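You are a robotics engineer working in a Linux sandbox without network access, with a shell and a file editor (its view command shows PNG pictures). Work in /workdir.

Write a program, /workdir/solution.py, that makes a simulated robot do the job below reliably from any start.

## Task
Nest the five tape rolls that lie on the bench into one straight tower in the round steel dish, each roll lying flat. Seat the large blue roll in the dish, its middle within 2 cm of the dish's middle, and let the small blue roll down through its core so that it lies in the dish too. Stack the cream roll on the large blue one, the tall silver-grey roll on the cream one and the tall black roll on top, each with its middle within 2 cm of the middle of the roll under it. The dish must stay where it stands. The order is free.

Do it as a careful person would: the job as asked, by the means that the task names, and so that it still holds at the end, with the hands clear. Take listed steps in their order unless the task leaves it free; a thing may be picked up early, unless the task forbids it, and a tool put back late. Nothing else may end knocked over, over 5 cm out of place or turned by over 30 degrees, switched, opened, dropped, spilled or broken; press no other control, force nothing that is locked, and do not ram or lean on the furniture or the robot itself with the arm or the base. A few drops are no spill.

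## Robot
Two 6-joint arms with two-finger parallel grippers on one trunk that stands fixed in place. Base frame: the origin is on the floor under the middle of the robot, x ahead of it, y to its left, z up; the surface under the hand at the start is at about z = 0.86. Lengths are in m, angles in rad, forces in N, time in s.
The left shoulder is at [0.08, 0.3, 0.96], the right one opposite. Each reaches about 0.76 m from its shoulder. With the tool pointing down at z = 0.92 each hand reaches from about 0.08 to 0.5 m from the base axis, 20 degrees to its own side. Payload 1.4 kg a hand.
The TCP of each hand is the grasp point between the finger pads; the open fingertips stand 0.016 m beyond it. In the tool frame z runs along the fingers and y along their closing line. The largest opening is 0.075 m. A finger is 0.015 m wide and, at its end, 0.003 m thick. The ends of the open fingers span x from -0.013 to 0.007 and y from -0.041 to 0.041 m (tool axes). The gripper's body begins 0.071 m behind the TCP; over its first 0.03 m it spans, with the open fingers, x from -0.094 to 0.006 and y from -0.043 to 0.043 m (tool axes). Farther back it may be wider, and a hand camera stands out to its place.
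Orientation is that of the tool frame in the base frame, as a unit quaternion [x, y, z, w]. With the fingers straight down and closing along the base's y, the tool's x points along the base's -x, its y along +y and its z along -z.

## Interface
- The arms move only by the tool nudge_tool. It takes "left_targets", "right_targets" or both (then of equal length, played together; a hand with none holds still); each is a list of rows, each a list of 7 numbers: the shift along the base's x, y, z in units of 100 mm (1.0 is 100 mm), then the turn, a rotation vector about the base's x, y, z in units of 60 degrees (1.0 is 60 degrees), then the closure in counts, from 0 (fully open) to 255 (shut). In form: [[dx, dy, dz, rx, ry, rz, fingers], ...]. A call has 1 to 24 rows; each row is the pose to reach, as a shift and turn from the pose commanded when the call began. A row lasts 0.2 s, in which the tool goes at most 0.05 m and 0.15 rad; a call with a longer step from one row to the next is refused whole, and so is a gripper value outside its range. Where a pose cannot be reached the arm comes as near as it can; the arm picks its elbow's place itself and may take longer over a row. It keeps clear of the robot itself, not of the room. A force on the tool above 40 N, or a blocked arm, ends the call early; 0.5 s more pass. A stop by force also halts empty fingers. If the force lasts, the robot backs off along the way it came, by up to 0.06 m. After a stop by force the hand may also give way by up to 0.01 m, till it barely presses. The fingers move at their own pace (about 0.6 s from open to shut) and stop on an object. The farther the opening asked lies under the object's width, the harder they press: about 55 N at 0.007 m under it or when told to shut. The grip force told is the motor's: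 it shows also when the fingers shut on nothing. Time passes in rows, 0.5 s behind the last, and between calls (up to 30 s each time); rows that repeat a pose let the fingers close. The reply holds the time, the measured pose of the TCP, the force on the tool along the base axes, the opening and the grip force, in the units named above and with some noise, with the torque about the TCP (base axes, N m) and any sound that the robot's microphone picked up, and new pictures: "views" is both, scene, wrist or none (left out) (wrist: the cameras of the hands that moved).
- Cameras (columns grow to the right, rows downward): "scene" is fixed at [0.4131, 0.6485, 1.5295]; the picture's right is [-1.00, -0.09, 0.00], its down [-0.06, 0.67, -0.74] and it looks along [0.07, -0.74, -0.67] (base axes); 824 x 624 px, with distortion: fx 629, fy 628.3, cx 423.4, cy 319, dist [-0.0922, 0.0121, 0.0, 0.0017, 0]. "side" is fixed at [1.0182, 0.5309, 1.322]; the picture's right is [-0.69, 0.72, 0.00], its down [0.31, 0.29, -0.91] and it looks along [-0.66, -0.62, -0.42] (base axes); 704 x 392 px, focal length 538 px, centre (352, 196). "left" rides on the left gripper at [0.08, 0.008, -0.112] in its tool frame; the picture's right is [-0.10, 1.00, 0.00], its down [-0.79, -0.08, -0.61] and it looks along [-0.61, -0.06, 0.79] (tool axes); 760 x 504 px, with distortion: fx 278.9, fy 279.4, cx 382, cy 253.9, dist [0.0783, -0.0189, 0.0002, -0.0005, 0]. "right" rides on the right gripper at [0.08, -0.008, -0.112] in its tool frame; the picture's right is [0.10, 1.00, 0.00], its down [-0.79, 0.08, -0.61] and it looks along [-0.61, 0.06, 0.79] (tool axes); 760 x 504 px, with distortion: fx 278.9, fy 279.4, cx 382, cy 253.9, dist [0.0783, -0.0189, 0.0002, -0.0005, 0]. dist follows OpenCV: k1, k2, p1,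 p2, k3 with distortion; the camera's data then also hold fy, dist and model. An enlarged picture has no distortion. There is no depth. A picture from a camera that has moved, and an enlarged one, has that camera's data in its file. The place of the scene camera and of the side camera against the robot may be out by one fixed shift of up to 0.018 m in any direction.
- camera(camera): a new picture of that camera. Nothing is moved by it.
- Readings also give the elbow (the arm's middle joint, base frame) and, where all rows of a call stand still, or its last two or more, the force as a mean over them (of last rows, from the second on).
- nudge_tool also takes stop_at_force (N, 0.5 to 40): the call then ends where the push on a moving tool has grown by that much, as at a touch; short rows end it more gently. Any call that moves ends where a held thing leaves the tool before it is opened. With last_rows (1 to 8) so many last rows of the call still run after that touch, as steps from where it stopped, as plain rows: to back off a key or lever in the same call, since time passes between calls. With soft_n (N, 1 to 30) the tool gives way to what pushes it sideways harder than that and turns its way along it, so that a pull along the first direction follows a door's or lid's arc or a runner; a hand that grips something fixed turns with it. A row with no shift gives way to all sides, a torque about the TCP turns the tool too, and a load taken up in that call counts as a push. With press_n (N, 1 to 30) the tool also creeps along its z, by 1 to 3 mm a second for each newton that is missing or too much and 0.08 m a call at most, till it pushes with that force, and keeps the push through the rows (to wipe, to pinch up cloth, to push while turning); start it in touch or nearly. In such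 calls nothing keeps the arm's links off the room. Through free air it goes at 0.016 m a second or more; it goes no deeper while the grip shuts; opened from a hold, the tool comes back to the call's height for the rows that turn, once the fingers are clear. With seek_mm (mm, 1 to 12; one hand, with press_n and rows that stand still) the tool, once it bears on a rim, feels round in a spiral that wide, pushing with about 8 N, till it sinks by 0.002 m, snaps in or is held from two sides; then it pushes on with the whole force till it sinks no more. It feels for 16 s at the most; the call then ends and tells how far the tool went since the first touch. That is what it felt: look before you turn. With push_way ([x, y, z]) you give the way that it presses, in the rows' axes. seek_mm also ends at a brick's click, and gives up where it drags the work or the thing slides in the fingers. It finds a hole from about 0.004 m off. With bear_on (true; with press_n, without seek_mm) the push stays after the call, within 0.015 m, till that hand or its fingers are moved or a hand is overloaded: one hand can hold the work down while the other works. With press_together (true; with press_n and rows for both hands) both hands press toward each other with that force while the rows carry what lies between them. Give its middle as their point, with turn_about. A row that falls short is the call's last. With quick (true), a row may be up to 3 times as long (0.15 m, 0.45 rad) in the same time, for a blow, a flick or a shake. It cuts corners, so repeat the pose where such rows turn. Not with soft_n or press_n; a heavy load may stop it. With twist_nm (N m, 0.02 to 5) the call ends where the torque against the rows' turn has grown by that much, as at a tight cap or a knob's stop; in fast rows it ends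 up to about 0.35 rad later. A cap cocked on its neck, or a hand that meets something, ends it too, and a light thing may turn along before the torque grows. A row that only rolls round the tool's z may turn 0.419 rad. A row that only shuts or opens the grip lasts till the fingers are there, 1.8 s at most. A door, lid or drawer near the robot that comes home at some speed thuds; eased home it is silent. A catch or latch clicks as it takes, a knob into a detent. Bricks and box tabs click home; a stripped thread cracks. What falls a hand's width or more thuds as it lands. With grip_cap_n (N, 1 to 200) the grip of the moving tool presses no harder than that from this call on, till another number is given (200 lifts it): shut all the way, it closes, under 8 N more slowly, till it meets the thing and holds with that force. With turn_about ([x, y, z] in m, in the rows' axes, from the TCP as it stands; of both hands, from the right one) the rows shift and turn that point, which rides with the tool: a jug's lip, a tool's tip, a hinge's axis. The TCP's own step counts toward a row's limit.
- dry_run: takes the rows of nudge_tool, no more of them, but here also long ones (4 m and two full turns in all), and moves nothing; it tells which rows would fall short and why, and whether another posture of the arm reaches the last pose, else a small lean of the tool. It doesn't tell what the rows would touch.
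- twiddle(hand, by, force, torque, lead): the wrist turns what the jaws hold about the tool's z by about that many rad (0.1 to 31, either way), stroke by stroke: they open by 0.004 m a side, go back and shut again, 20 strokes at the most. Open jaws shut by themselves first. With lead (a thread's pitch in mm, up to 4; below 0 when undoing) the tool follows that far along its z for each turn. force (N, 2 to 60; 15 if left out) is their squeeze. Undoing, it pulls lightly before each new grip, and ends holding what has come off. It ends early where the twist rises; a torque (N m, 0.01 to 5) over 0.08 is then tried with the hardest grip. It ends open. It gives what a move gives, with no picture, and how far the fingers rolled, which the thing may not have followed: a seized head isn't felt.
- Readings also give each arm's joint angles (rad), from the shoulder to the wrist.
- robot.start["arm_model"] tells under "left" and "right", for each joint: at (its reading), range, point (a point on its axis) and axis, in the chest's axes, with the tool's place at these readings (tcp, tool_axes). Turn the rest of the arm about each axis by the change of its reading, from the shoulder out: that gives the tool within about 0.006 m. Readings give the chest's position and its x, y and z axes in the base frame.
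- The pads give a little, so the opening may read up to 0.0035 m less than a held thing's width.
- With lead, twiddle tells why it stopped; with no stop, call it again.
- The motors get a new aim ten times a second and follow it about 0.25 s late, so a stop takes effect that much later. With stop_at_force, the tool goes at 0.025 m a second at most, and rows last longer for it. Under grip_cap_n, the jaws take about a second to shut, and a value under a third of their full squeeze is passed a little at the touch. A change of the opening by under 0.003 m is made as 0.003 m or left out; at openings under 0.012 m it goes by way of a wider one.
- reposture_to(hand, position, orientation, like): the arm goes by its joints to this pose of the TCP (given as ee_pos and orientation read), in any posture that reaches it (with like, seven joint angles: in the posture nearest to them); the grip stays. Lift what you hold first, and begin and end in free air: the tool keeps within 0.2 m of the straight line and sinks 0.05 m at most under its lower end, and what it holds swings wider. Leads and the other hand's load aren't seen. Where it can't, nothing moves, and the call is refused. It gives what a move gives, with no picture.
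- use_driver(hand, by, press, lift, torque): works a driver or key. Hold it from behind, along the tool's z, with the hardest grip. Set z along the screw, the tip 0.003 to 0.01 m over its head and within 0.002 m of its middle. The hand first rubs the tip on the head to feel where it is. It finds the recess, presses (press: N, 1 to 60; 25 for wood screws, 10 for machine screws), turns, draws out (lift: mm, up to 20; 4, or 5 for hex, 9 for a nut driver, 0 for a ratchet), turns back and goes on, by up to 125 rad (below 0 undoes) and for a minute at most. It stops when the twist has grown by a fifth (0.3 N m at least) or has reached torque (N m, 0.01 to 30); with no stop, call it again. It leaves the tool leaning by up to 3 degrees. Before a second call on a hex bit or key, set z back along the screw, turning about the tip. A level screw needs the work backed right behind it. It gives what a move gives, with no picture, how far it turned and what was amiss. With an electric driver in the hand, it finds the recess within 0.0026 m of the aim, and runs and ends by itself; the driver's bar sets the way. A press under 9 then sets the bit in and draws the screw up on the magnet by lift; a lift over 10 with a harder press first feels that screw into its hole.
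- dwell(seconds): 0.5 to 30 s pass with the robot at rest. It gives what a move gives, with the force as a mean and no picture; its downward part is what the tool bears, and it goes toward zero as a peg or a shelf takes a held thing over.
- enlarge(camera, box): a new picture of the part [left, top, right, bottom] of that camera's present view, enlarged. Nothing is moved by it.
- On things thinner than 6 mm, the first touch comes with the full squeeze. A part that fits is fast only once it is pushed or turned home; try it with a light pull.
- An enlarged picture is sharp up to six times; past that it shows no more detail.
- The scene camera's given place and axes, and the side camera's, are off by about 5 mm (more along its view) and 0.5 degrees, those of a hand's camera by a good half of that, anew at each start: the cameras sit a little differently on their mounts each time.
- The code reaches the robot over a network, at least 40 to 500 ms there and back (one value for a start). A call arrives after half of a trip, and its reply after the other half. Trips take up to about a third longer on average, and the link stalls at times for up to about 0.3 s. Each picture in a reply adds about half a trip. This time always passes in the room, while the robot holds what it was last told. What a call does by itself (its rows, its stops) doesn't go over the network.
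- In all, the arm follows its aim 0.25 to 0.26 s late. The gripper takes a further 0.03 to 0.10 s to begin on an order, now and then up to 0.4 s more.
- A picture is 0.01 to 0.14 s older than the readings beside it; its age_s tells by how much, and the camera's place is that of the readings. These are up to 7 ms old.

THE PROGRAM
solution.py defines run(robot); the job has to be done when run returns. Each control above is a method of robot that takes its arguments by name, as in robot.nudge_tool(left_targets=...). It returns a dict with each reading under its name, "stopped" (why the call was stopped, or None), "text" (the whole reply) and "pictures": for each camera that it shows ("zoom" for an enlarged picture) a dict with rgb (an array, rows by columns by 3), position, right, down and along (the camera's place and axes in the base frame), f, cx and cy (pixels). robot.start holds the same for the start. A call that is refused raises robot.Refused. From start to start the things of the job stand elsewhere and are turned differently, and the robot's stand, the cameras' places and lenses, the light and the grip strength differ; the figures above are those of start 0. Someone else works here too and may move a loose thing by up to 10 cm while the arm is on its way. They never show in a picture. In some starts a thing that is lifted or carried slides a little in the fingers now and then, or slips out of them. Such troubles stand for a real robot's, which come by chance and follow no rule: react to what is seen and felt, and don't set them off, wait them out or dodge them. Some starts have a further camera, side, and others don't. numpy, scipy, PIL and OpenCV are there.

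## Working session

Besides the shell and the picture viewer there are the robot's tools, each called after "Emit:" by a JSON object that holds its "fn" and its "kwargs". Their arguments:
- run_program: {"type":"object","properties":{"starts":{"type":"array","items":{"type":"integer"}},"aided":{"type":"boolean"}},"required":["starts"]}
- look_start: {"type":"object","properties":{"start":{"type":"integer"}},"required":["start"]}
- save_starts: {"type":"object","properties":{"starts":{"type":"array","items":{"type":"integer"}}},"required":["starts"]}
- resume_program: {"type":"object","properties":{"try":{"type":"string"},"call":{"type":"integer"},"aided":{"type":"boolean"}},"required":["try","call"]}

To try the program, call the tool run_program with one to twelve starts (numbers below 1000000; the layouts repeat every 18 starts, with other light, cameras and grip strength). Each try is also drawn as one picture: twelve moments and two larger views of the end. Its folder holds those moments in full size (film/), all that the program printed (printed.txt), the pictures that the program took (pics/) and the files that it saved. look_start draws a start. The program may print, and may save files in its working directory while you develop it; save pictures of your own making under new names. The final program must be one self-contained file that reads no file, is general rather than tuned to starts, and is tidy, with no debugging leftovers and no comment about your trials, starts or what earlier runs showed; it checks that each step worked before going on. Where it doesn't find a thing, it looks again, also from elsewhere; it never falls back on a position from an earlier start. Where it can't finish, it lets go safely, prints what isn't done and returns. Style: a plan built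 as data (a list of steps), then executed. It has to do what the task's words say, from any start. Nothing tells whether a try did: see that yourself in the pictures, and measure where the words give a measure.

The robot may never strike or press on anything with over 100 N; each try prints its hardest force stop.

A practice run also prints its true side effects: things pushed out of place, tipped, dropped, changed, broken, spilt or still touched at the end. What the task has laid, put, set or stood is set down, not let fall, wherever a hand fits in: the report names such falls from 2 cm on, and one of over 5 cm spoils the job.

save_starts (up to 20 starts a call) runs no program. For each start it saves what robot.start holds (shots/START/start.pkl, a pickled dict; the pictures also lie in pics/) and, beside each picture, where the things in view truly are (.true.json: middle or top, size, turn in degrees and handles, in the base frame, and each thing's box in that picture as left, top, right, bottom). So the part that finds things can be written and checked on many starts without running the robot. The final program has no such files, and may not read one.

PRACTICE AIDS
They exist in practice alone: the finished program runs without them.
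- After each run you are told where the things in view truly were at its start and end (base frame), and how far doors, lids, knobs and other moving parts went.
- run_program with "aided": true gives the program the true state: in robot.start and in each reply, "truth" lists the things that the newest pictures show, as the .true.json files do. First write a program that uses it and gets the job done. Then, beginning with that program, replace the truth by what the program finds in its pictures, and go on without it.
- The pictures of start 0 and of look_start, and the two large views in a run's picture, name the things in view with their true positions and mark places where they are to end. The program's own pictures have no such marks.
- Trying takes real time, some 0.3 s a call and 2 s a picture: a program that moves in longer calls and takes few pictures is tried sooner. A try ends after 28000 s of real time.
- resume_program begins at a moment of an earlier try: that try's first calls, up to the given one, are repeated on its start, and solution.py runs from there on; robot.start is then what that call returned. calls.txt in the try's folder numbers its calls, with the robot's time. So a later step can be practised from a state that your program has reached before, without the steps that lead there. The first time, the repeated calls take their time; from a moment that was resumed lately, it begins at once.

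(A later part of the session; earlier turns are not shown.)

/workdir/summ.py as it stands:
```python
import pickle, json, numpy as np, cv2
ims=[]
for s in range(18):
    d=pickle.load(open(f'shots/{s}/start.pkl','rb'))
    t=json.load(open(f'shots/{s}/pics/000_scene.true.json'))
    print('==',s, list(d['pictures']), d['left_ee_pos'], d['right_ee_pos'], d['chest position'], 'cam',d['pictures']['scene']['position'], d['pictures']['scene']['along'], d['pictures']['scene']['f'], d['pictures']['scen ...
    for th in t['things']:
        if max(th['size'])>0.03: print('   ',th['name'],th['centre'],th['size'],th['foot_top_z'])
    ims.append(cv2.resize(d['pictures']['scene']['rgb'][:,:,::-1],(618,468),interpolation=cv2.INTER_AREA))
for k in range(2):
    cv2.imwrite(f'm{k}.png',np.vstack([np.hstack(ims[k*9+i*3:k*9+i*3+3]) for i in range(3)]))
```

```bash
cd /workdir; sed -i "s/if max(th\['size'\])>0.03: print.*/if 'size' not in th: print('   ?',th)\n        elif max(th['size'])>0.05: print('   ',th['name'],th['centre'],th['size'],th['foot_top_z'])/" summ.py; python3 summ.py
```

```text
== 0 ['scene', 'right', 'left', 'side'] [0.3057, 0.3, 0.8858] [0.3983, -0.3027, 0.8849] [-0.0002, -0.0, 0.9599] cam [0.4131 0.6485 1.5295] [ 0.0704 -0.7384 -0.6707] 629.0 (624, 824, 3)
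    masking tape [0.469, -0.22, 0.872] [0.112, 0.112, 0.025] [0.86, 0.885]
    screw dish [0.529, 0.066, 0.881] [0.15, 0.146, 0.042] [0.86, 0.902]
    insulating tape [0.649, -0.248, 0.869] [0.062, 0.062, 0.019] [0.86, 0.879]
    masking tape [0.466, 0.264, 0.872] [0.112, 0.112, 0.025] [0.86, 0.885]
    duct tape [0.61, 0.28, 0.884] [0.115, 0.115, 0.048] [0.86, 0.908]
    duct tape [0.542, -0.375, 0.884] [0.115, 0.115, 0.048] [0.86, 0.908]
    wire basket [0.535, 0.59, 0.897] [0.115, 0.072, 0.067] [0.864, 0.931]
    drip tray [0.535, 0.59, 0.868] [0.17, 0.12, 0.016] [0.86, 0.876]
== 1 ['scene', 'right', 'left', 'side'] [0.3946, 0.3007, 0.8908] [0.3989, -0.3006, 0.8847] [0.0, 0.0001, 0.9602] cam [ 0.9539 -0.57    1.4621] [-0.5116  0.6234 -0.5913] 636.7 (624, 824, 3)
    masking tape [0.477, -0.072, 0.872] [0.112, 0.112, 0.025] [0.86, 0.885]
    screw dish [0.518, 0.163, 0.881] [0.15, 0.146, 0.042] [0.86, 0.902]
    insulating tape [0.618, -0.034, 0.869] [0.062, 0.062, 0.019] [0.86, 0.879]
    masking tape [0.475, 0.326, 0.872] [0.112, 0.112, 0.025] [0.86, 0.885]
    duct tape [0.61, 0.38, 0.884] [0.115, 0.115, 0.048] [0.86, 0.908]
    duct tape [0.517, -0.343, 0.884] [0.115, 0.115, 0.048] [0.86, 0.908]
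    felt oil applicator [0.48, -0.61, 0.886] [0.032, 0.032, 0.052] [0.86, 0.912]
   ? {'name': 'sponge', 'centre': [0.71, 0.43, 0.876], 'corners': [[0.747, 0.391, 0.863], [0.732, 0.479, 0.863], [0.673, 0.469, 0.863], [0.688, 0.381, 0.877]], 'top_z': 0.892, 'box': [654, 261, 705, 309]}
    stripped tape transport [0.715, 0.15, 0.868] [0.08, 0.104, 0.016] [0.86, 0.876]
   ? {'name': 'input selector', 'centre': [0.725, -0.47, 0.891], 'handles': [[0.722, -0.47, 0.891]], 'moves': 'turns', 'axis': [1.0, 0.0, 0.0], 'pivot': [0.733, -0.47, 0.891], 'now': -55.0, 'shut_open': [-55.0, 55.0]}
    flat screwdriver [0.675, -0.58, 0.875] [0.214, 0.034, 0.031] [0.86, 0.891]
== 2 ['scene', 'right', 'left', 'side'] [0.3061, 0.3023, 0.8862] [0.3978, -0.3004, 0.8851] [0.0001, 0.0001, 0.96] cam [0.3755 0.5928 1.7147] [ 0.1041 -0.5841 -0.805 ] 644.5 (624, 824, 3)
    masking tape [0.484, -0.099, 0.872] [0.112, 0.112, 0.025] [0.86, 0.885]
    screw dish [0.54, 0.05, 0.881] [0.15, 0.146, 0.042] [0.86, 0.902]
    insulating tape [0.662, -0.19, 0.869] [0.062, 0.062, 0.019] [0.86, 0.879]
    masking tape [0.468, 0.245, 0.872] [0.112, 0.112, 0.025] [0.86, 0.885]
    duct tape [0.61, 0.33, 0.884] [0.115, 0.115, 0.048] [0.86, 0.908]
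    duct tape [0.672, -0.35, 0.884] [0.115, 0.115, 0.048] [0.86, 0.908]
   ? {'name': 'input selector', 'centre': [0.725, -0.52, 0.891], 'handles': [[0.722, -0.52, 0.891]], 'moves': 'turns', 'axis': [1.0, 0.0, 0.0], 'pivot': [0.733, -0.52, 0.891], 'now': -55.0, 'shut_open': [-55.0, 55.0], 'box': [346, 98, 356, 111]}
    wire basket [0.535, 0.64, 0.897] [0.115, 0.072, 0.067] [0.864, 0.931]
    drip tray [0.535, 0.64, 0.868] [0.17, 0.12, 0.016] [0.86, 0.876]
== 3 ['scene', 'right', 'left', 'side'] [0.3935, 0.2974, 0.893] [0.3976, -0.3006, 0.8845] [-0.0, 0.0, 0.9598] cam [ 0.8156 -0.6118  1.5375] [-0.3586  0.6358 -0.6835] 578.7 (624, 824, 3)
    masking tape [0.511, -0.157, 0.872] [0.112, 0.112, 0.025] [0.86, 0.885]
    screw dish [0.542, 0.09, 0.881] [0.15, 0.146, 0.042] [0.86, 0.902]
    insulating tape [0.666, -0.198, 0.869] [0.062, 0.062, 0.019] [0.86, 0.879]
    masking tape [0.502, 0.315, 0.872] [0.112, 0.112, 0.025] [0.86, 0.885]
    duct tape [0.66, 0.33, 0.884] [0.115, 0.115, 0.048] [0.86, 0.908]
    duct tape [0.592, -0.315, 0.884] [0.115, 0.115, 0.048] [0.86, 0.908]
   ? {'name': 'sponge', 'centre': [0.76, 0.38, 0.876], 'corners': [[0.797, 0.341, 0.863], [0.782, 0.429, 0.863], [0.723, 0.419, 0.863], [0.738, 0.331, 0.877]], 'top_z': 0.892, 'box': [631, 235, 671, 282]}
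    felt oil applicator [0.53, -0.66, 0.886] [0.032, 0.032, 0.052] [0.86, 0.912]
    wire basket [0.585, 0.64, 0.897] [0.115, 0.072, 0.067] [0.864, 0.931]
    drip tray [0.585, 0.64, 0.868] [0.17, 0.12, 0.016] [0.86, 0.876]
    stripped tape transport [0.765, 0.1, 0.868] [0.08, 0.104, 0.016] [0.86, 0.876]
== 4 ['scene', 'right', 'left', 'side'] [0.3972, 0.2994, 0.8852] [0.3978, -0.3015, 0.8855] [-0.0001, -0.0, 0.9602] cam [ 0.965  -0.1293  1.7207] [-0.539   0.2126 -0.815 ] 642.7 (624, 824, 3)
    masking tape [0.36, -0.114, 0.872] [0.112, 0.112, 0.025] [0.86, 0.885]
    screw dish [0.44, 0.05, 0.881] [0.15, 0.146, 0.042] [0.86, 0.902]
    insulating tape [0.553, -0.097, 0.869] [0.062, 0.062, 0.019] [0.86, 0.879]
    masking tape [0.415, 0.254, 0.872] [0.112, 0.112, 0.025] [0.86, 0.885]
    duct tape [0.457, 0.416, 0.884] [0.115, 0.115, 0.048] [0.86, 0.908]
    duct tape [0.568, -0.252, 0.884] [0.115, 0.115, 0.048] [0.86, 0.908]
   ? {'name': 'sponge', 'centre': [0.61, 0.38, 0.876], 'corners': [[0.647, 0.341, 0.863], [0.632, 0.429, 0.863], [0.573, 0.419, 0.863], [0.588, 0.331, 0.877]], 'top_z': 0.892, 'box': [618, 339, 692, 404]}
    stripped tape transport [0.615, 0.1, 0.868] [0.08, 0.104, 0.016] [0.86, 0.876]
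== 5 ['scene', 'right', 'left', 'side'] [0.3961, 0.3005, 0.8876] [0.3059, -0.298, 0.8844] [-0.0001, -0.0002, 0.9601] cam [ 0.7359 -0.492   1.7522] [-0.2566  0.4485 -0.8561] 522.6 (624, 824, 3)
    masking tape [0.456, -0.261, 0.872] [0.112, 0.112, 0.025] [0.86, 0.885]
    screw dish [0.539, 0.015, 0.881] [0.15, 0.146, 0.042] [0.86, 0.902]
    insulating tape [0.642, -0.148, 0.869] [0.062, 0.062, 0.019] [0.86, 0.879]
    masking tape [0.513, 0.173, 0.872] [0.112, 0.112, 0.025] [0.86, 0.885]
    duct tape [0.531, 0.319, 0.884] [0.115, 0.115, 0.048] [0.86, 0.908]
    duct tape [0.52, -0.422, 0.884] [0.115, 0.115, 0.048] [0.86, 0.908]
   ? {'name': 'sponge', 'centre': [0.71, 0.33, 0.876], 'corners': [[0.747, 0.291, 0.863], [0.732, 0.379, 0.863], [0.673, 0.369, 0.863], [0.688, 0.281, 0.877]], 'top_z': 0.892, 'box': [584, 220, 625, 266]}
    wire basket [0.535, 0.59, 0.897] [0.115, 0.072, 0.067] [0.864, 0.931]
    drip tray [0.535, 0.59, 0.868] [0.17, 0.12, 0.016] [0.86, 0.876]
   ? {'name': 'bath start key', 'centre': [0.698, 0.515, 0.901], 'handles': [[0.697, 0.515, 0.901]], 'moves': 'slides', 'axis': [1.0, 0.0, 0.0], 'now': -0.0, 'shut_open': [0.0, 0.002]}
    stripped tape transport [0.715, 0.05, 0.868] [0.08, 0.104, 0.016] [0.86, 0.876]
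   ? {'name': 'bath timer', 'centre': [0.692, 0.61, 0.895], 'handles': [[0.689, 0.61, 0.895]], 'moves': 'turns', 'axis': [1.0, 0.0, 0.0], 'pivot': [0.7, 0.61, 0.895], 'now': 0.0, 'shut_open': [-45.0, 45.0], 'box': [632, 151, 642, 161]}
== 6 ['scene', 'right', 'left', 'side'] [0.3071, 0.2999, 0.8867] [0.398, -0.2999, 0.8855] [0.0, -0.0, 0.9598] cam [ 0.9985 -0.2919  1.7034] [-0.4971  0.3404 -0.7982] 567.5 (624, 824, 3)
    masking tape [0.448, -0.143, 0.872] [0.112, 0.112, 0.025] [0.86, 0.885]
    screw dish [0.511, 0.123, 0.881] [0.15, 0.146, 0.042] [0.86, 0.902]
    insulating tape [0.496, -0.026, 0.869] [0.062, 0.062, 0.019] [0.86, 0.879]
    masking tape [0.455, 0.336, 0.872] [0.112, 0.112, 0.025] [0.86, 0.885]
    duct tape [0.61, 0.38, 0.884] [0.115, 0.115, 0.048] [0.86, 0.908]
    duct tape [0.605, -0.323, 0.884] [0.115, 0.115, 0.048] [0.86, 0.908]
    felt oil applicator [0.48, -0.61, 0.886] [0.032, 0.032, 0.052] [0.86, 0.912]
   ? {'name': 'input selector', 'centre': [0.725, -0.47, 0.891], 'handles': [[0.722, -0.47, 0.891]], 'moves': 'turns', 'axis': [1.0, 0.0, 0.0], 'pivot': [0.733, -0.47, 0.891], 'now': -55.0, 'shut_open': [-55.0, 55.0], 'box': [190, 609, 209, 625]}
    flat screwdriver [0.675, -0.58, 0.875] [0.214, 0.034, 0.031] [0.86, 0.891]
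    tin of oiled felt [0.58, -0.655, 0.866] [0.07, 0.07, 0.012] [0.86, 0.872]
   ? {'name': 'volume knob', 'centre': [0.725, -0.535, 0.891], 'handles': [[0.722, -0.535, 0.891]], 'moves': 'turns', 'axis': [1.0, 0.0, 0.0], 'pivot': [0.733, -0.535, 0.891], 'now': -135.0, 'shut_open': [-135.0, 135.0], 'box': [145, 636, 164, 653]}
== 7 ['scene', 'right', 'left', 'side'] [0.3941, 0.2993, 0.8902] [0.3467, -0.5139, 0.8868] [-0.0002, -0.0, 0.96] cam [ 0.8327 -0.4796  1.7893] [-0.3629  0.3792 -0.8512] 574.8 (624, 824, 3)
    masking tape [0.484, -0.289, 0.872] [0.112, 0.112, 0.025] [0.86, 0.885]
    screw dish [0.497, -0.024, 0.881] [0.15, 0.146, 0.042] [0.86, 0.902]
    insulating tape [0.595, -0.153, 0.869] [0.062, 0.062, 0.019] [0.86, 0.879]
    masking tape [0.471, 0.188, 0.872] [0.112, 0.112, 0.025] [0.86, 0.885]
    duct tape [0.526, 0.374, 0.884] [0.115, 0.115, 0.048] [0.86, 0.908]
    duct tape [0.674, -0.29, 0.884] [0.115, 0.115, 0.048] [0.86, 0.908]
    felt oil applicator [0.48, -0.71, 0.886] [0.032, 0.032, 0.052] [0.86, 0.912]
   ? {'name': 'sponge', 'centre': [0.71, 0.33, 0.876], 'corners': [[0.747, 0.291, 0.863], [0.732, 0.379, 0.863], [0.673, 0.369, 0.863], [0.688, 0.281, 0.877]], 'top_z': 0.892, 'box': [637, 251, 686, 303]}
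    wire basket [0.535, 0.59, 0.897] [0.115, 0.072, 0.067] [0.864, 0.931]
    drip tray [0.535, 0.59, 0.868] [0.17, 0.12, 0.016] [0.86, 0.876]
    tin of oiled felt [0.58, -0.755, 0.866] [0.07, 0.07, 0.012] [0.86, 0.872]
    flat screwdriver [0.675, -0.68, 0.875] [0.214, 0.034, 0.031] [0.86, 0.891]
   ? {'name': 'bath start key', 'centre': [0.698, 0.515, 0.901], 'handles': [[0.697, 0.515, 0.901]], 'moves': 'slides', 'axis': [1.0, 0.0, 0.0], 'now': -0.0, 'shut_open': [0.0, 0.002]}
   ? {'name': 'input selector', 'centre': [0.725, -0.57, 0.891], 'handles': [[0.722, -0.57, 0.891]], 'moves': 'turns', 'axis': [1.0, 0.0, 0.0], 'pivot': [0.733, -0.57, 0.891], 'now': -55.0, 'shut_open': [-55.0, 55.0], 'box': [319, 640, 339, 659]}
== 8 ['scene', 'right', 'left', 'side'] [0.3968, 0.3028, 0.8863] [0.3986, -0.3027, 0.8852] [-0.0001, 0.0, 0.96] cam [ 0.7525 -0.5638  1.7762] [-0.2411  0.4641 -0.8523] 512.7 (624, 824, 3)
    masking tape [0.455, -0.183, 0.872] [0.112, 0.112, 0.025] [0.86, 0.885]
    screw dish [0.513, -0.001, 0.881] [0.15, 0.146, 0.042] [0.86, 0.902]
    insulating tape [0.623, -0.195, 0.869] [0.062, 0.062, 0.019] [0.86, 0.879]
    masking tape [0.468, 0.207, 0.872] [0.112, 0.112, 0.025] [0.86, 0.885]
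    duct tape [0.503, 0.357, 0.884] [0.115, 0.115, 0.048] [0.86, 0.908]
    duct tape [0.642, -0.431, 0.884] [0.115, 0.115, 0.048] [0.86, 0.908]
   ? {'name': 'sponge', 'centre': [0.71, 0.33, 0.876], 'corners': [[0.747, 0.291, 0.863], [0.732, 0.379, 0.863], [0.673, 0.369, 0.863], [0.688, 0.281, 0.877]], 'top_z': 0.892, 'box': [565, 202, 601, 243]}
    wire basket [0.535, 0.59, 0.897] [0.115, 0.072, 0.067] [0.864, 0.931]
    drip tray [0.535, 0.59, 0.868] [0.17, 0.12, 0.016] [0.86, 0.876]
== 9 ['scene', 'right', 'left', 'side'] [0.3049, 0.2976, 0.8855] [0.3968, -0.3015, 0.8849] [-0.0, 0.0, 0.9601] cam [0.4557 0.8326 1.528 ] [-0.0876 -0.7755 -0.6252] 657.2 (624, 824, 3)
    masking tape [0.395, -0.149, 0.872] [0.112, 0.112, 0.025] [0.86, 0.885]
    screw dish [0.495, 0.034, 0.881] [0.15, 0.146, 0.042] [0.86, 0.902]
    insulating tape [0.546, -0.22, 0.869] [0.062, 0.062, 0.019] [0.86, 0.879]
    masking tape [0.473, 0.23, 0.872] [0.112, 0.112, 0.025] [0.86, 0.885]
    duct tape [0.48, 0.38, 0.884] [0.115, 0.115, 0.048] [0.86, 0.908]
    duct tape [0.597, -0.354, 0.884] [0.115, 0.115, 0.048] [0.86, 0.908]
   ? {'name': 'input selector', 'centre': [0.675, -0.52, 0.891], 'handles': [[0.672, -0.52, 0.891]], 'moves': 'turns', 'axis': [1.0, 0.0, 0.0], 'pivot': [0.683, -0.52, 0.891], 'now': -55.0, 'shut_open': [-55.0, 55.0], 'box': [255, 165, 265, 179]}
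== 10 ['scene', 'right', 'left', 'side'] [0.3064, 0.2988, 0.8852] [0.3968, -0.3004, 0.8849] [0.0001, -0.0, 0.9602] cam [0.4132 0.866  1.557 ] [ 0.0145 -0.7592 -0.6507] 636.1 (624, 824, 3)
    masking tape [0.486, -0.16, 0.872] [0.112, 0.112, 0.025] [0.86, 0.885]
    screw dish [0.543, 0.119, 0.881] [0.15, 0.146, 0.042] [0.86, 0.902]
    insulating tape [0.635, -0.096, 0.869] [0.062, 0.062, 0.019] [0.86, 0.879]
    masking tape [0.449, 0.285, 0.872] [0.112, 0.112, 0.025] [0.86, 0.885]
    duct tape [0.586, 0.444, 0.884] [0.115, 0.115, 0.048] [0.86, 0.908]
    duct tape [0.677, -0.234, 0.884] [0.115, 0.115, 0.048] [0.86, 0.908]
    felt oil applicator [0.48, -0.61, 0.886] [0.032, 0.032, 0.052] [0.86, 0.912]
   ? {'name': 'input selector', 'centre': [0.725, -0.47, 0.891], 'handles': [[0.722, -0.47, 0.891]], 'moves': 'turns', 'axis': [1.0, 0.0, 0.0], 'pivot': [0.733, -0.47, 0.891], 'now': -55.0, 'shut_open': [-55.0, 55.0], 'box': [289, 154, 298, 167]}
    flat screwdriver [0.675, -0.58, 0.875] [0.214, 0.034, 0.031] [0.86, 0.891]
    tin of oiled felt [0.58, -0.655, 0.866] [0.07, 0.07, 0.012] [0.86, 0.872]
   ? {'name': 'volume knob', 'centre': [0.725, -0.535, 0.891], 'handles': [[0.722, -0.535, 0.891]], 'moves': 'turns', 'axis': [1.0, 0.0, 0.0], 'pivot': [0.733, -0.535, 0.891], 'now': -135.0, 'shut_open': [-135.0, 135.0], 'box': [293, 142, 303, 154]}
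== 11 ['scene', 'right', 'left', 'side'] [0.3982, 0.3009, 0.885] [0.3971, -0.3005, 0.8845] [-0.0002, -0.0, 0.9599] cam [ 0.844  -0.456   1.7187] [-0.3576  0.4122 -0.838 ] 545.1 (624, 824, 3)
    masking tape [0.476, -0.229, 0.872] [0.112, 0.112, 0.025] [0.86, 0.885]
    screw dish [0.529, -0.044, 0.881] [0.15, 0.146, 0.042] [0.86, 0.902]
    insulating tape [0.667, -0.257, 0.869] [0.062, 0.062, 0.019] [0.86, 0.879]
    masking tape [0.455, 0.174, 0.872] [0.112, 0.112, 0.025] [0.86, 0.885]
    duct tape [0.61, 0.28, 0.884] [0.115, 0.115, 0.048] [0.86, 0.908]
    duct tape [0.587, -0.385, 0.884] [0.115, 0.115, 0.048] [0.86, 0.908]
   ? {'name': 'sponge', 'centre': [0.71, 0.33, 0.876], 'corners': [[0.747, 0.291, 0.863], [0.732, 0.379, 0.863], [0.673, 0.369, 0.863], [0.688, 0.281, 0.877]], 'top_z': 0.892, 'box': [601, 246, 650, 298]}
    wire basket [0.535, 0.59, 0.897] [0.115, 0.072, 0.067] [0.864, 0.931]
    drip tray [0.535, 0.59, 0.868] [0.17, 0.12, 0.016] [0.86, 0.876]
== 12 ['scene', 'right', 'left', 'side'] [0.3975, 0.3, 0.8866] [0.3071, -0.2998, 0.8847] [0.0, 0.0002, 0.96] cam [ 0.8726 -0.5304  1.5647] [-0.4541  0.5614 -0.6918] 578.2 (624, 824, 3)
    masking tape [0.471, -0.117, 0.872] [0.112, 0.112, 0.025] [0.86, 0.885]
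    screw dish [0.422, 0.072, 0.881] [0.15, 0.146, 0.042] [0.86, 0.902]
    insulating tape [0.62, -0.166, 0.869] [0.062, 0.062, 0.019] [0.86, 0.879]
    masking tape [0.419, 0.242, 0.872] [0.112, 0.112, 0.025] [0.86, 0.885]
    duct tape [0.508, 0.453, 0.884] [0.115, 0.115, 0.048] [0.86, 0.908]
    duct tape [0.581, -0.288, 0.884] [0.115, 0.115, 0.048] [0.86, 0.908]
   ? {'name': 'sponge', 'centre': [0.66, 0.38, 0.876], 'corners': [[0.697, 0.341, 0.863], [0.682, 0.429, 0.863], [0.623, 0.419, 0.863], [0.638, 0.331, 0.877]], 'top_z': 0.892, 'box': [620, 248, 668, 296]}
    stripped tape transport [0.665, 0.1, 0.868] [0.08, 0.104, 0.016] [0.86, 0.876]
    wire basket [0.485, 0.64, 0.897] [0.115, 0.072, 0.067] [0.864, 0.931]
    drip tray [0.485, 0.64, 0.868] [0.17, 0.12, 0.016] [0.86, 0.876]
   ? {'name': 'bath start key', 'centre': [0.648, 0.565, 0.901], 'handles': [[0.647, 0.565, 0.901]], 'moves': 'slides', 'axis': [1.0, 0.0, 0.0], 'now': -0.0, 'shut_open': [0.0, 0.002]}
    felt oil applicator [0.43, -0.66, 0.886] [0.032, 0.032, 0.052] [0.86, 0.912]
== 13 ['scene', 'right', 'left', 'side'] [0.4996, 0.2994, 0.8924] [0.3982, -0.2977, 0.8861] [0.0001, -0.0, 0.9601] cam [ 0.775  -0.6963  2.055 ] [-0.2754  0.4808 -0.8325] 680.8 (624, 824, 3)
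    masking tape [0.459, -0.126, 0.872] [0.112, 0.112, 0.025] [0.86, 0.885]
    screw dish [0.411, 0.07, 0.881] [0.15, 0.146, 0.042] [0.86, 0.902]
    insulating tape [0.594, -0.195, 0.869] [0.062, 0.062, 0.019] [0.86, 0.879]
    masking tape [0.36, 0.24, 0.872] [0.112, 0.112, 0.025] [0.86, 0.885]
    duct tape [0.438, 0.394, 0.884] [0.115, 0.115, 0.048] [0.86, 0.908]
    duct tape [0.565, -0.37, 0.884] [0.115, 0.115, 0.048] [0.86, 0.908]
   ? {'name': 'sponge', 'centre': [0.61, 0.38, 0.876], 'corners': [[0.647, 0.341, 0.863], [0.632, 0.429, 0.863], [0.573, 0.419, 0.863], [0.588, 0.331, 0.877]], 'top_z': 0.892, 'box': [579, 217, 617, 261]}
    stripped tape transport [0.615, 0.1, 0.868] [0.08, 0.104, 0.016] [0.86, 0.876]
== 14 ['scene', 'right', 'left', 'side'] [0.397, 0.301, 0.8863] [0.3974, -0.3004, 0.8856] [0.0001, -0.0, 0.9598] cam [ 0.9288 -0.4126  1.7331] [-0.368   0.3939 -0.8423] 537.2 (624, 824, 3)
    masking tape [0.523, -0.142, 0.872] [0.112, 0.112, 0.025] [0.86, 0.885]
    screw dish [0.564, 0.087, 0.881] [0.15, 0.146, 0.042] [0.86, 0.902]
    insulating tape [0.693, -0.155, 0.869] [0.062, 0.062, 0.019] [0.86, 0.879]
    masking tape [0.508, 0.271, 0.872] [0.112, 0.112, 0.025] [0.86, 0.885]
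    duct tape [0.66, 0.33, 0.884] [0.115, 0.115, 0.048] [0.86, 0.908]
    duct tape [0.713, -0.306, 0.884] [0.115, 0.115, 0.048] [0.86, 0.908]
   ? {'name': 'sponge', 'centre': [0.76, 0.38, 0.876], 'corners': [[0.797, 0.341, 0.863], [0.782, 0.429, 0.863], [0.723, 0.419, 0.863], [0.738, 0.331, 0.877]], 'top_z': 0.892, 'box': [600, 240, 648, 290]}
    felt oil applicator [0.53, -0.66, 0.886] [0.032, 0.032, 0.052] [0.86, 0.912]
    wire basket [0.585, 0.64, 0.897] [0.115, 0.072, 0.067] [0.864, 0.931]
    drip tray [0.585, 0.64, 0.868] [0.17, 0.12, 0.016] [0.86, 0.876]
    stripped tape transport [0.765, 0.1, 0.868] [0.08, 0.104, 0.016] [0.86, 0.876]
== 15 ['scene', 'right', 'left', 'side'] [0.3969, 0.2975, 0.8869] [0.3978, -0.3008, 0.8856] [-0.0001, -0.0001, 0.9599] cam [ 0.9516 -0.5254  1.7024] [-0.408   0.428  -0.8064] 550.5 (624, 824, 3)
    masking tape [0.491, -0.175, 0.872] [0.112, 0.112, 0.025] [0.86, 0.885]
    screw dish [0.471, 0.006, 0.881] [0.15, 0.146, 0.042] [0.86, 0.902]
    insulating tape [0.644, -0.048, 0.869] [0.062, 0.062, 0.019] [0.86, 0.879]
    masking tape [0.482, 0.179, 0.872] [0.112, 0.112, 0.025] [0.86, 0.885]
    duct tape [0.548, 0.342, 0.884] [0.115, 0.115, 0.048] [0.86, 0.908]
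    duct tape [0.684, -0.396, 0.884] [0.115, 0.115, 0.048] [0.86, 0.908]
   ? {'name': 'sponge', 'centre': [0.71, 0.33, 0.876], 'corners': [[0.747, 0.291, 0.863], [0.732, 0.379, 0.863], [0.673, 0.369, 0.863], [0.688, 0.281, 0.877]], 'top_z': 0.892, 'box': [604, 225, 651, 272]}
    wire basket [0.535, 0.59, 0.897] [0.115, 0.072, 0.067] [0.864, 0.931]
    drip tray [0.535, 0.59, 0.868] [0.17, 0.12, 0.016] [0.86, 0.876]
   ? {'name': 'bath start key', 'centre': [0.698, 0.515, 0.901], 'handles': [[0.697, 0.515, 0.901]], 'moves': 'slides', 'axis': [1.0, 0.0, 0.0], 'now': -0.0, 'shut_open': [0.0, 0.002]}
== 16 ['scene', 'right', 'left', 'side'] [0.4012, 0.2991, 0.8898] [0.3991, -0.3015, 0.8865] [-0.0002, 0.0001, 0.96] cam [0.9023 0.3873 1.7257] [-0.5097 -0.3551 -0.7837] 701.4 (624, 824, 3)
    masking tape [0.405, -0.255, 0.872] [0.112, 0.112, 0.025] [0.86, 0.885]
    screw dish [0.413, 0.069, 0.881] [0.15, 0.146, 0.042] [0.86, 0.902]
    insulating tape [0.483, -0.085, 0.869] [0.062, 0.062, 0.019] [0.86, 0.879]
    masking tape [0.4, 0.23, 0.872] [0.112, 0.112, 0.025] [0.86, 0.885]
    duct tape [0.478, 0.393, 0.884] [0.115, 0.115, 0.048] [0.86, 0.908]
    duct tape [0.568, -0.261, 0.884] [0.115, 0.115, 0.048] [0.86, 0.908]
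   ? {'name': 'sponge', 'centre': [0.61, 0.38, 0.876], 'corners': [[0.647, 0.341, 0.863], [0.632, 0.429, 0.863], [0.573, 0.419, 0.863], [0.588, 0.331, 0.877]], 'top_z': 0.892, 'box': [514, 558, 607, 645]}
    stripped tape transport [0.615, 0.1, 0.868] [0.08, 0.104, 0.016] [0.86, 0.876]
== 17 ['scene', 'right', 'left', 'side'] [0.3953, 0.2998, 0.888] [0.3061, -0.2998, 0.8842] [0.0, -0.0001, 0.96] cam [ 0.6612 -0.5703  1.7037] [-0.1519  0.5377 -0.8294] 551.6 (624, 824, 3)
    masking tape [0.462, -0.255, 0.872] [0.112, 0.112, 0.025] [0.86, 0.885]
    screw dish [0.491, 0.01, 0.881] [0.15, 0.146, 0.042] [0.86, 0.902]
    insulating tape [0.643, -0.167, 0.869] [0.062, 0.062, 0.019] [0.86, 0.879]
    masking tape [0.464, 0.214, 0.872] [0.112, 0.112, 0.025] [0.86, 0.885]
    duct tape [0.61, 0.28, 0.884] [0.115, 0.115, 0.048] [0.86, 0.908]
    duct tape [0.62, -0.343, 0.884] [0.115, 0.115, 0.048] [0.86, 0.908]
   ? {'name': 'sponge', 'centre': [0.71, 0.33, 0.876], 'corners': [[0.747, 0.291, 0.863], [0.732, 0.379, 0.863], [0.673, 0.369, 0.863], [0.688, 0.281, 0.877]], 'top_z': 0.892, 'box': [548, 181, 583, 224]}
    wire basket [0.535, 0.59, 0.897] [0.115, 0.072, 0.067] [0.864, 0.931]
    drip tray [0.535, 0.59, 0.868] [0.17, 0.12, 0.016] [0.86, 0.876]
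   ? {'name': 'bath start key', 'centre': [0.698, 0.515, 0.901], 'handles': [[0.697, 0.515, 0.901]], 'moves': 'slides', 'axis': [1.0, 0.0, 0.0], 'now': -0.0, 'shut_open': [0.0, 0.002]}
    stripped tape transport [0.715, 0.05, 0.868] [0.08, 0.104, 0.016] [0.86, 0.876]
   ? {'name': 'bath timer', 'centre': [0.692, 0.61, 0.895], 'handles': [[0.689, 0.61, 0.895]], 'moves': 'turns', 'axis': [1.0, 0.0, 0.0], 'pivot': [0.7, 0.61, 0.895], 'now': 0.0, 'shut_open': [-45.0, 45.0], 'box': [569, 112, 578, 123]}
```

View /workdir/m0.png

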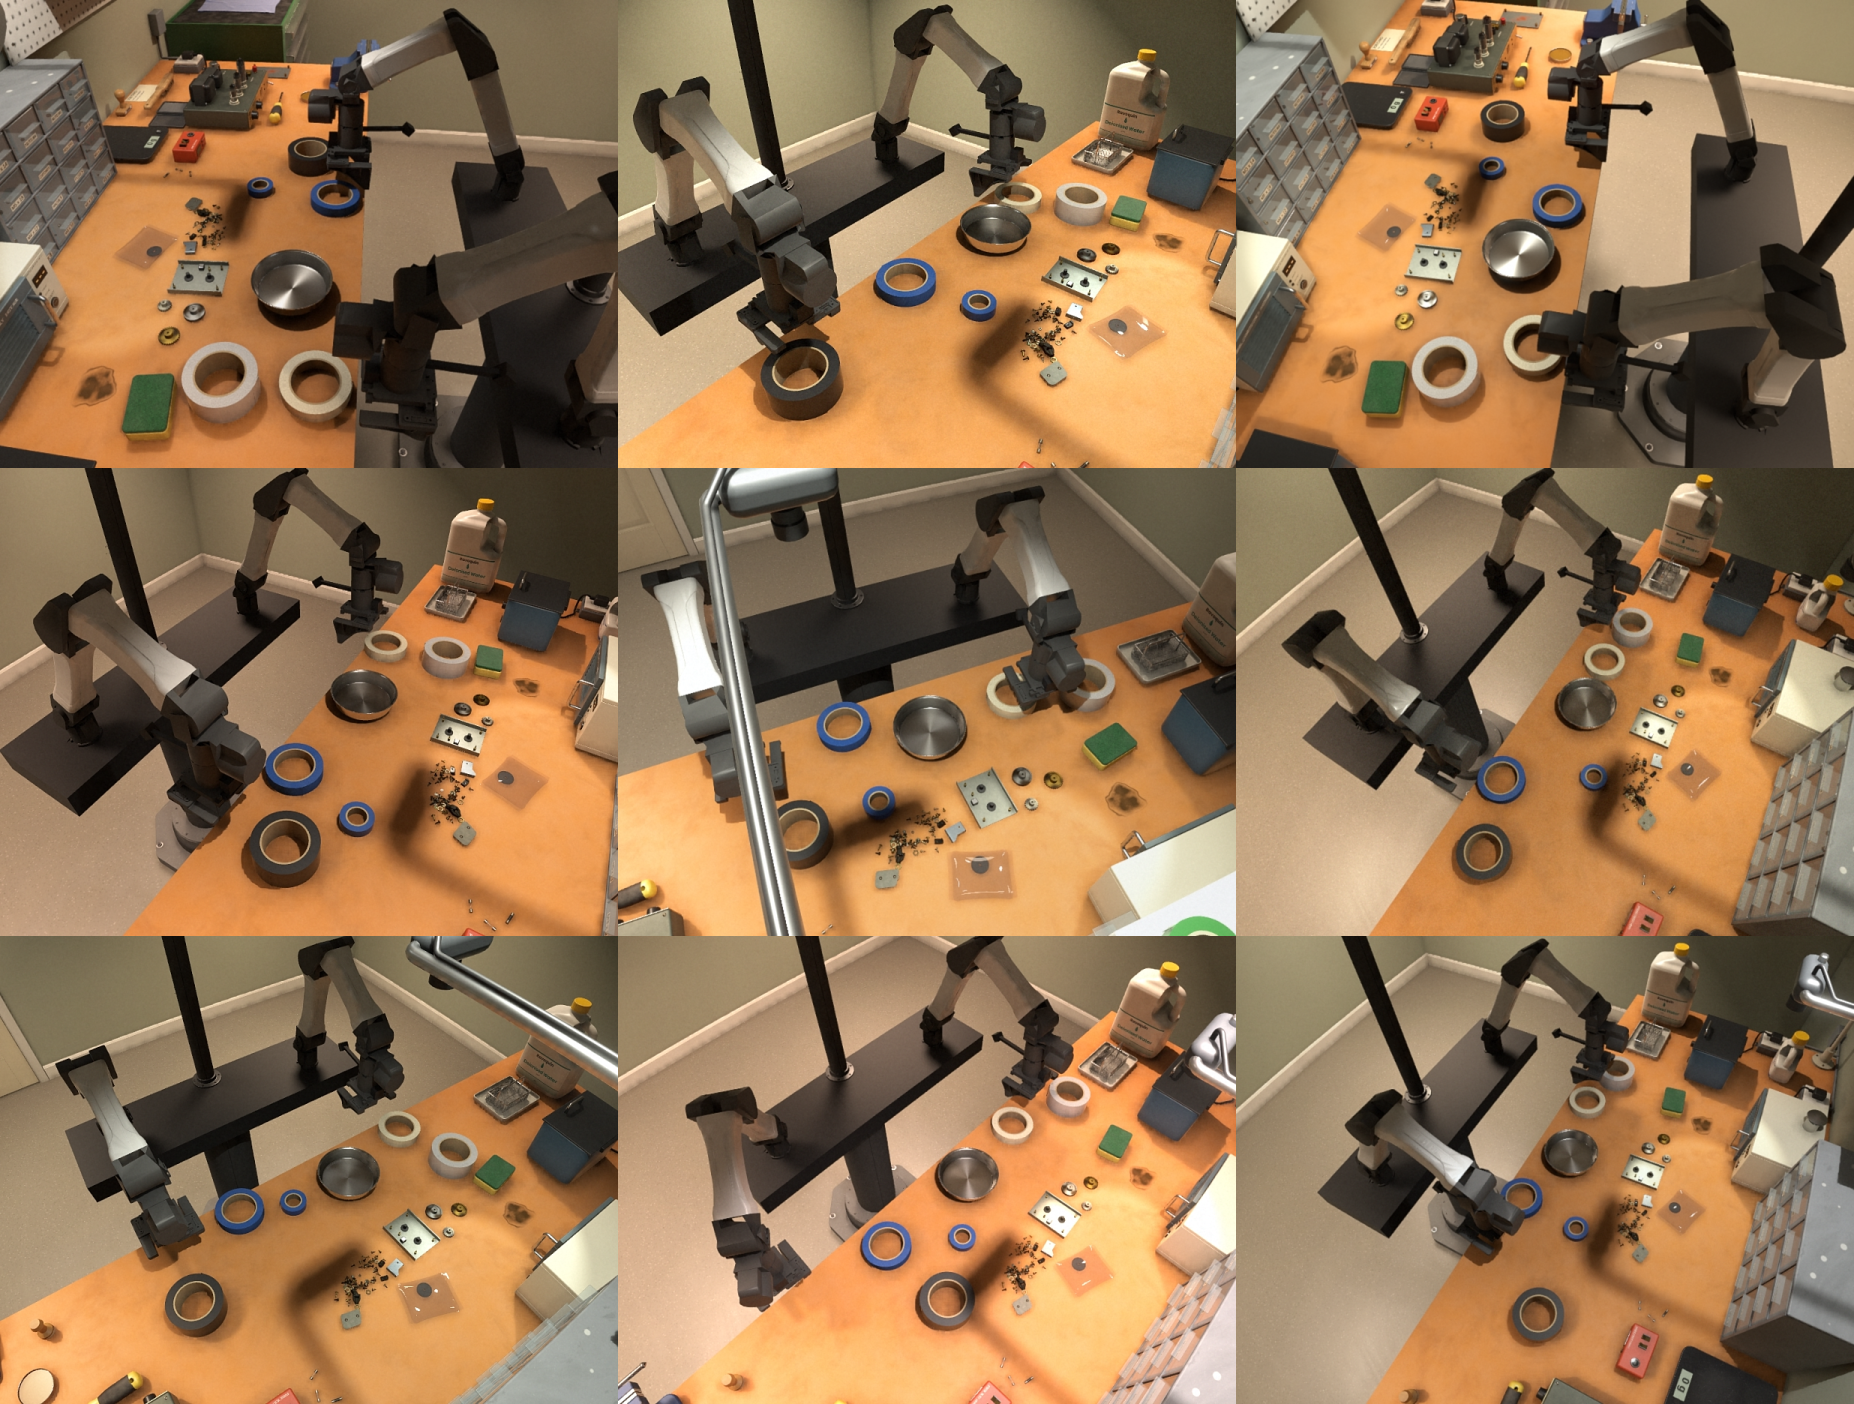

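View /workdir/m1.png

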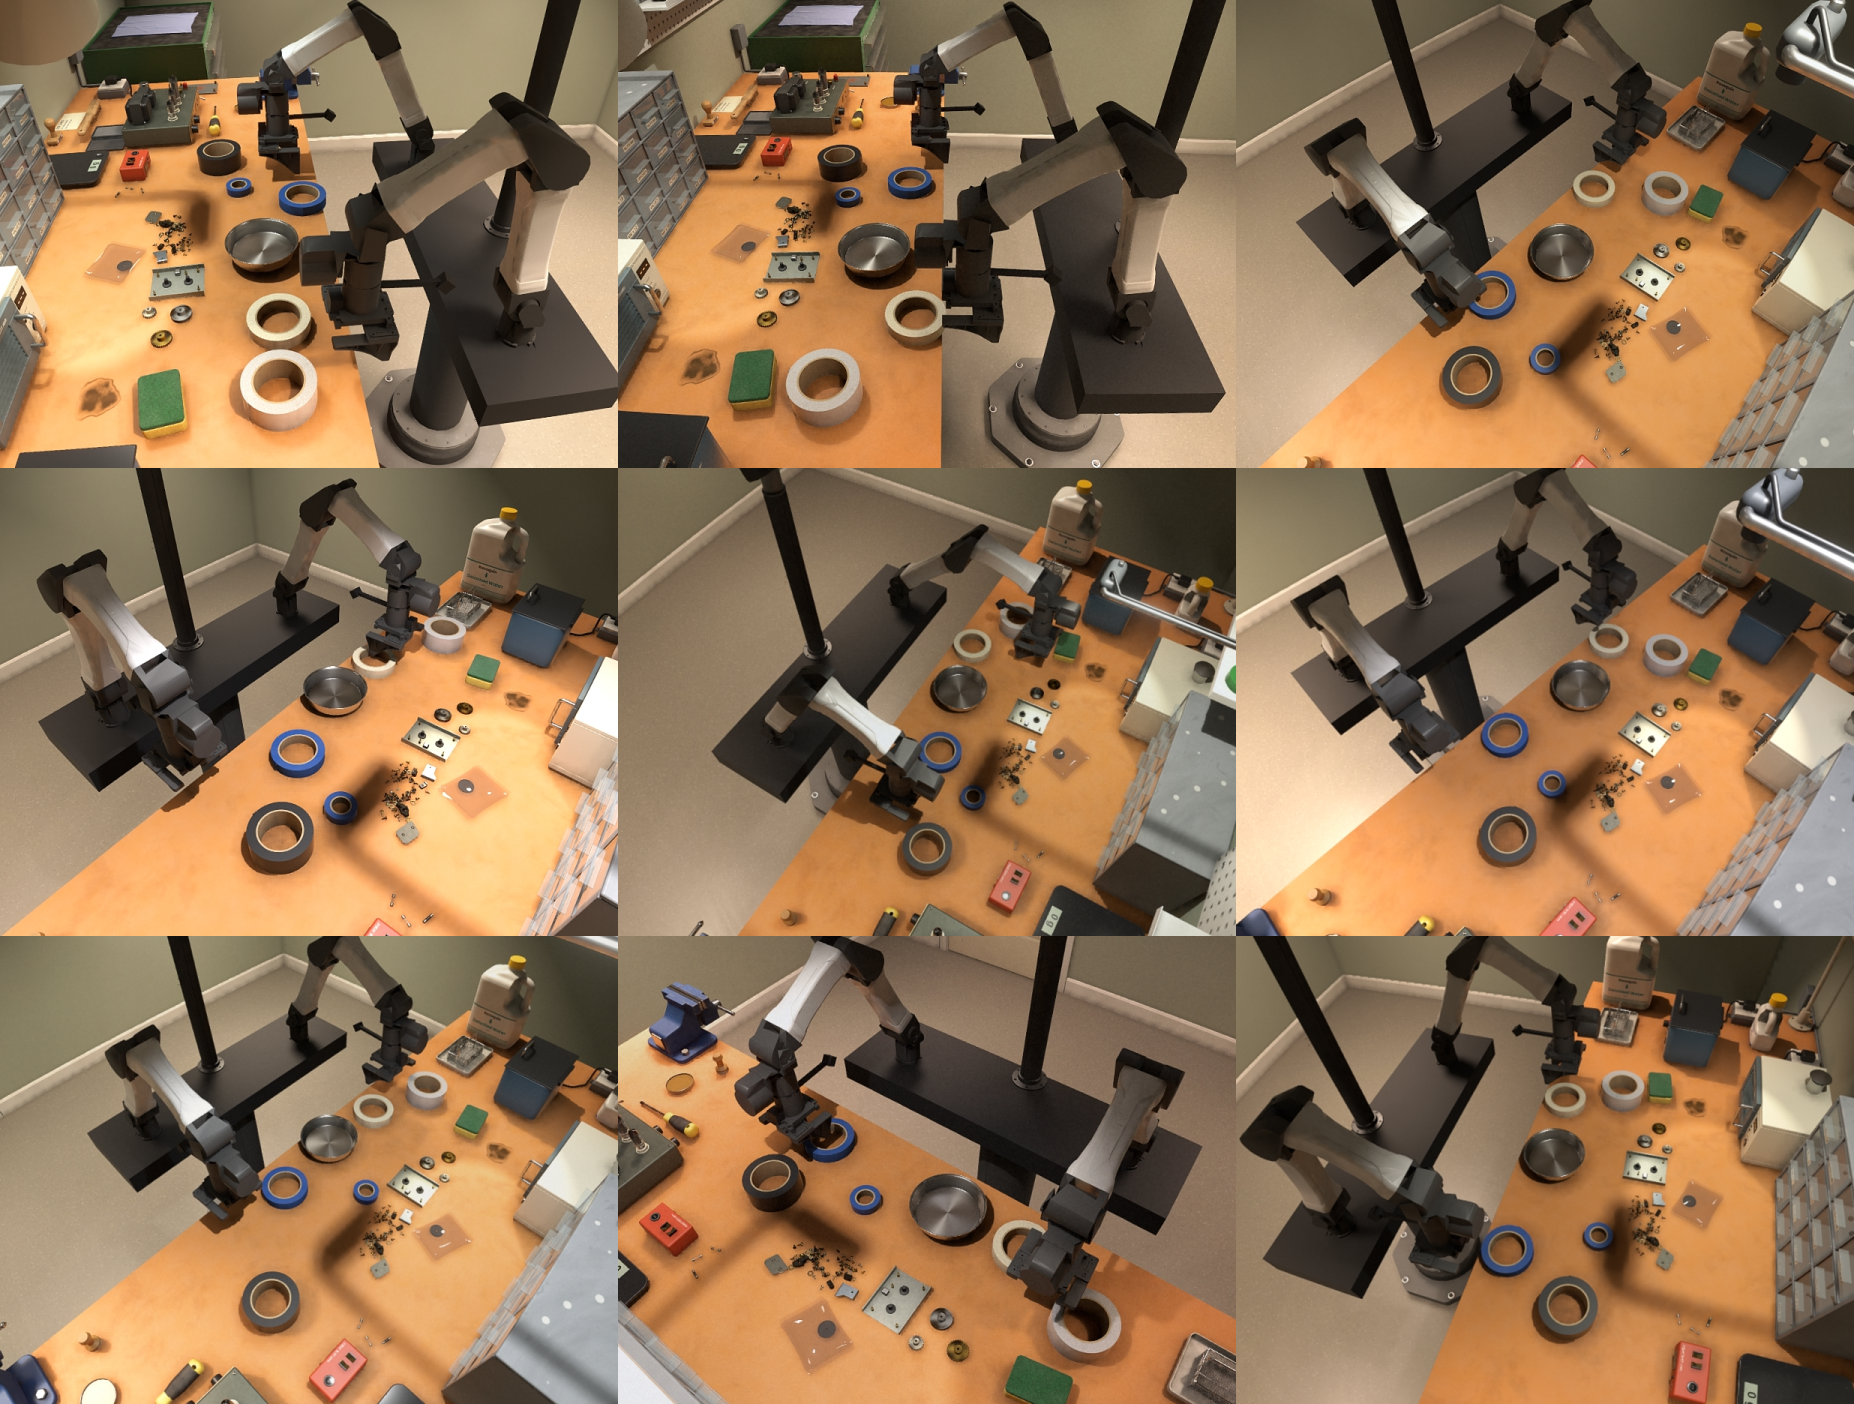

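```bash
mkdir -p /workdir/dev; cd /workdir/dev; cat > kin0.py <<'E'
import pickle, json, numpy as np
from scipy.spatial.transform import Rotation as Rot
from scipy.optimize import least_squares
d=pickle.load(open('../shots/0/start.pkl','rb'))
for h in ('left','right'):
    m=d['arm_model'][h]
    P=np.array(m['point']);A=np.array(m['axis'])
    print(h, 'L1',np.linalg.norm(P[3]-P[1]),'L2',np.linalg.norm(P[4]-P[3]))
    T=np.array(m['tool_axes']); t=np.array(m['tcp'])
    for i in (4,5,6): print(i,T@(P[i]-t),T@A[i])
for s in range(18):
    t=json.load(open(f'../shots/{s}/pics/000_scene.true.json'))['things']
    out=[]
    for th,n in zip(t[:6],['blue','dish','small','cream','grey','black']):
        c=np.array(th['centre'][:2])
        out.append('%s L%.3f R%.3f'%(n,np.linalg.norm(c-[.06,.3]),np.linalg.norm(c-[.06,-.3])))
    print(s,' | '.join(out))
E
python3 kin0.py
```

```text
left L1 0.264051907775725 L2 0.2522392118604877
4 [-0.04404647  0.00039212 -0.24034229] [0.00530049 0.99994998 0.00560735]
5 [-0.08354095  0.00018166 -0.16628401] [-9.9995208e-01  5.3088900e-03 -2.7440000e-05]
6 [-4.3991400e-02 -1.8960000e-05 -1.3104102e-01] [ 4.27300000e-05 -1.47400000e-05 -1.00003361e+00]
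right L1 0.26403681561479264 L2 0.25219906819812005
4 [-0.04391946 -0.00030251 -0.24035293] [-0.005       1.00000051 -0.00456991]
5 [-8.3484060e-02 -1.5903000e-04 -1.6631601e-01] [ 1.00003532e+00  5.02714000e-03 -2.34600000e-05]
6 [-4.3974610e-02  3.4000000e-07 -1.3104788e-01] [-4.60000000e-07  5.90000000e-07  1.00005597e+00]
0 blue L0.662 R0.417 | dish L0.524 R0.595 | small L0.805 R0.591 | cream L0.408 R0.695 | grey L0.550 R0.799 | black L0.829 R0.488
1 blue L0.559 R0.475 | dish L0.478 R0.651 | small L0.650 R0.618 | cream L0.416 R0.751 | grey L0.556 R0.875 | black L0.789 R0.459
2 blue L0.582 R0.469 | dish L0.541 R0.594 | small L0.776 R0.612 | cream L0.412 R0.681 | grey L0.551 R0.836 | black L0.893 R0.614
3 blue L0.642 R0.473 | dish L0.526 R0.620 | small L0.784 R0.615 | cream L0.442 R0.757 | grey L0.601 R0.870 | black L0.813 R0.532
4 blue L0.511 R0.353 | dish L0.455 R0.517 | small L0.633 R0.533 | cream L0.358 R0.658 | grey L0.414 R0.819 | black L0.750 R0.510
5 blue L0.687 R0.398 | dish L0.557 R0.573 | small L0.734 R0.602 | cream L0.470 R0.655 | grey L0.471 R0.778 | black L0.856 R0.476
6 blue L0.589 R0.419 | dish L0.484 R0.618 | small L0.544 R0.515 | cream L0.397 R0.749 | grey L0.556 R0.875 | black L0.828 R0.545
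7 blue L0.726 R0.424 | dish L0.544 R0.517 | small L0.701 R0.555 | cream L0.426 R0.638 | grey L0.472 R0.819 | black L0.852 R0.614
8 blue L0.624 R0.412 | dish L0.544 R0.543 | small L0.750 R0.573 | cream L0.418 R0.651 | grey L0.447 R0.792 | black L0.934 R0.597
9 blue L0.560 R0.367 | dish L0.510 R0.548 | small L0.712 R0.493 | cream L0.419 R0.672 | grey L0.428 R0.799 | black L0.846 R0.540
10 blue L0.627 R0.448 | dish L0.516 R0.639 | small L0.698 R0.610 | cream L0.389 R0.703 | grey L0.545 R0.911 | black L0.816 R0.621
11 blue L0.673 R0.422 | dish L0.582 R0.534 | small L0.824 R0.609 | cream L0.415 R0.617 | grey L0.550 R0.799 | black L0.864 R0.534
12 blue L0.585 R0.450 | dish L0.428 R0.519 | small L0.729 R0.576 | cream L0.364 R0.650 | grey L0.473 R0.876 | black L0.786 R0.521
13 blue L0.584 R0.435 | dish L0.420 R0.510 | small L0.728 R0.544 | cream L0.306 R0.618 | grey L0.390 R0.790 | black L0.839 R0.510
14 blue L0.640 R0.489 | dish L0.547 R0.635 | small L0.780 R0.649 | cream L0.449 R0.726 | grey L0.601 R0.870 | black L0.891 R0.653
15 blue L0.641 R0.449 | dish L0.505 R0.512 | small L0.680 R0.636 | cream L0.439 R0.638 | grey L0.490 R0.806 | black L0.935 R0.631
16 blue L0.653 R0.348 | dish L0.422 R0.511 | small L0.572 R0.475 | cream L0.347 R0.630 | grey L0.428 R0.809 | black L0.757 R0.509
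17 blue L0.685 R0.405 | dish L0.519 R0.531 | small L0.747 R0.598 | cream L0.413 R0.654 | grey L0.550 R0.799 | black L0.853 R0.562
```

```bash
cd /workdir; cat > solution.py <<'E'
import pickle, numpy as np, os, sys
from scipy.spatial.transform import Rotation as Rot

LOG=[]
def run(robot):
    print(os.getcwd(), sys.version, os.listdir('.'), [a for a in dir(robot) if not a.startswith('_')])
    st={'r':robot.start}
    grip={'left':0,'right':0}
    def rec(tag,r):
        LOG.append((tag,r))
        if 'left_ee_pos' in r: st['r']=r
        print('##',tag, r.get('text','')[:1500])
        return r
    def pose(h):
        r=st['r']; return np.array(r[h+'_ee_pos']),Rot.from_quat(r[h+'_orientation'])
    def ori(az,th):
        return Rot.from_euler('z',az,degrees=True)*Rot.from_euler('y',-th,degrees=True)*Rot.from_quat([0,1,0,0])
    def move(h,p,R,g=None,views='none',tag='move'):
        p0,R0=pose(h)
        if g is not None: grip[h]=g
        dp=np.array(p)-p0; dr=(R*R0.inv()).as_rotvec()
        n=int(max(2,np.ceil(np.linalg.norm(dp)/.03),np.ceil(np.linalg.norm(dr)/.1)))
        rows=[[*(dp*k/n*10),*(dr*k/n/(np.pi/3)),grip[h]] for k in range(1,n+1)]
        rows+= [rows[-1]]*2
        kw={h+'_targets':[[float(x) for x in r] for r in rows]}
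        if views!='none': kw['views']=views
        r=rec(tag,robot.nudge_tool(**kw))
        p1,R1=pose(h); print('err',np.round((p1-p)*1000,1),np.round(np.degrees((R1*R.inv()).as_rotvec()),2))
        return r
    rec('start',robot.start)
    p,R=pose('left'); move('left',p+[0,0,.12],R)
    p,R=pose('right'); move('right',p+[0,0,.12],R)
    move('left',[.25,.5,1.02],ori(40,0))
    for b in ([330,325,450,425],[405,232,490,297],[322,228,372,272],[235,450,355,570],[365,460,480,570],[375,175,450,243]):
        rec('zoom',robot.enlarge(camera='scene',box=b))
    rec('zoom',robot.enlarge(camera='side',box=[300,225,420,310]))
    move('right',[.42,-.2,1.0],ori(15,0),views='wrist')
    move('right',[.47,-.16,.98],ori(15,25),views='wrist')
    move('right',[.55,-.2,.98],ori(15,45),views='wrist')
    move('right',[.47,0.0,1.0],ori(35,30),views='wrist')
    move('right',[.52,0.05,.98],ori(35,45),views='wrist')
    move('right',[.40,-0.05,1.0],ori(0,0),views='both')
    print(robot.dry_run(right_targets=[[1,0,0,0,0,0,0],[2,0,0,0,0,0,0]]))
    rec('cam',robot.camera(camera='right'))
    pickle.dump(LOG,open('log.pkl','wb'))
E
```

```text
(no output)
```

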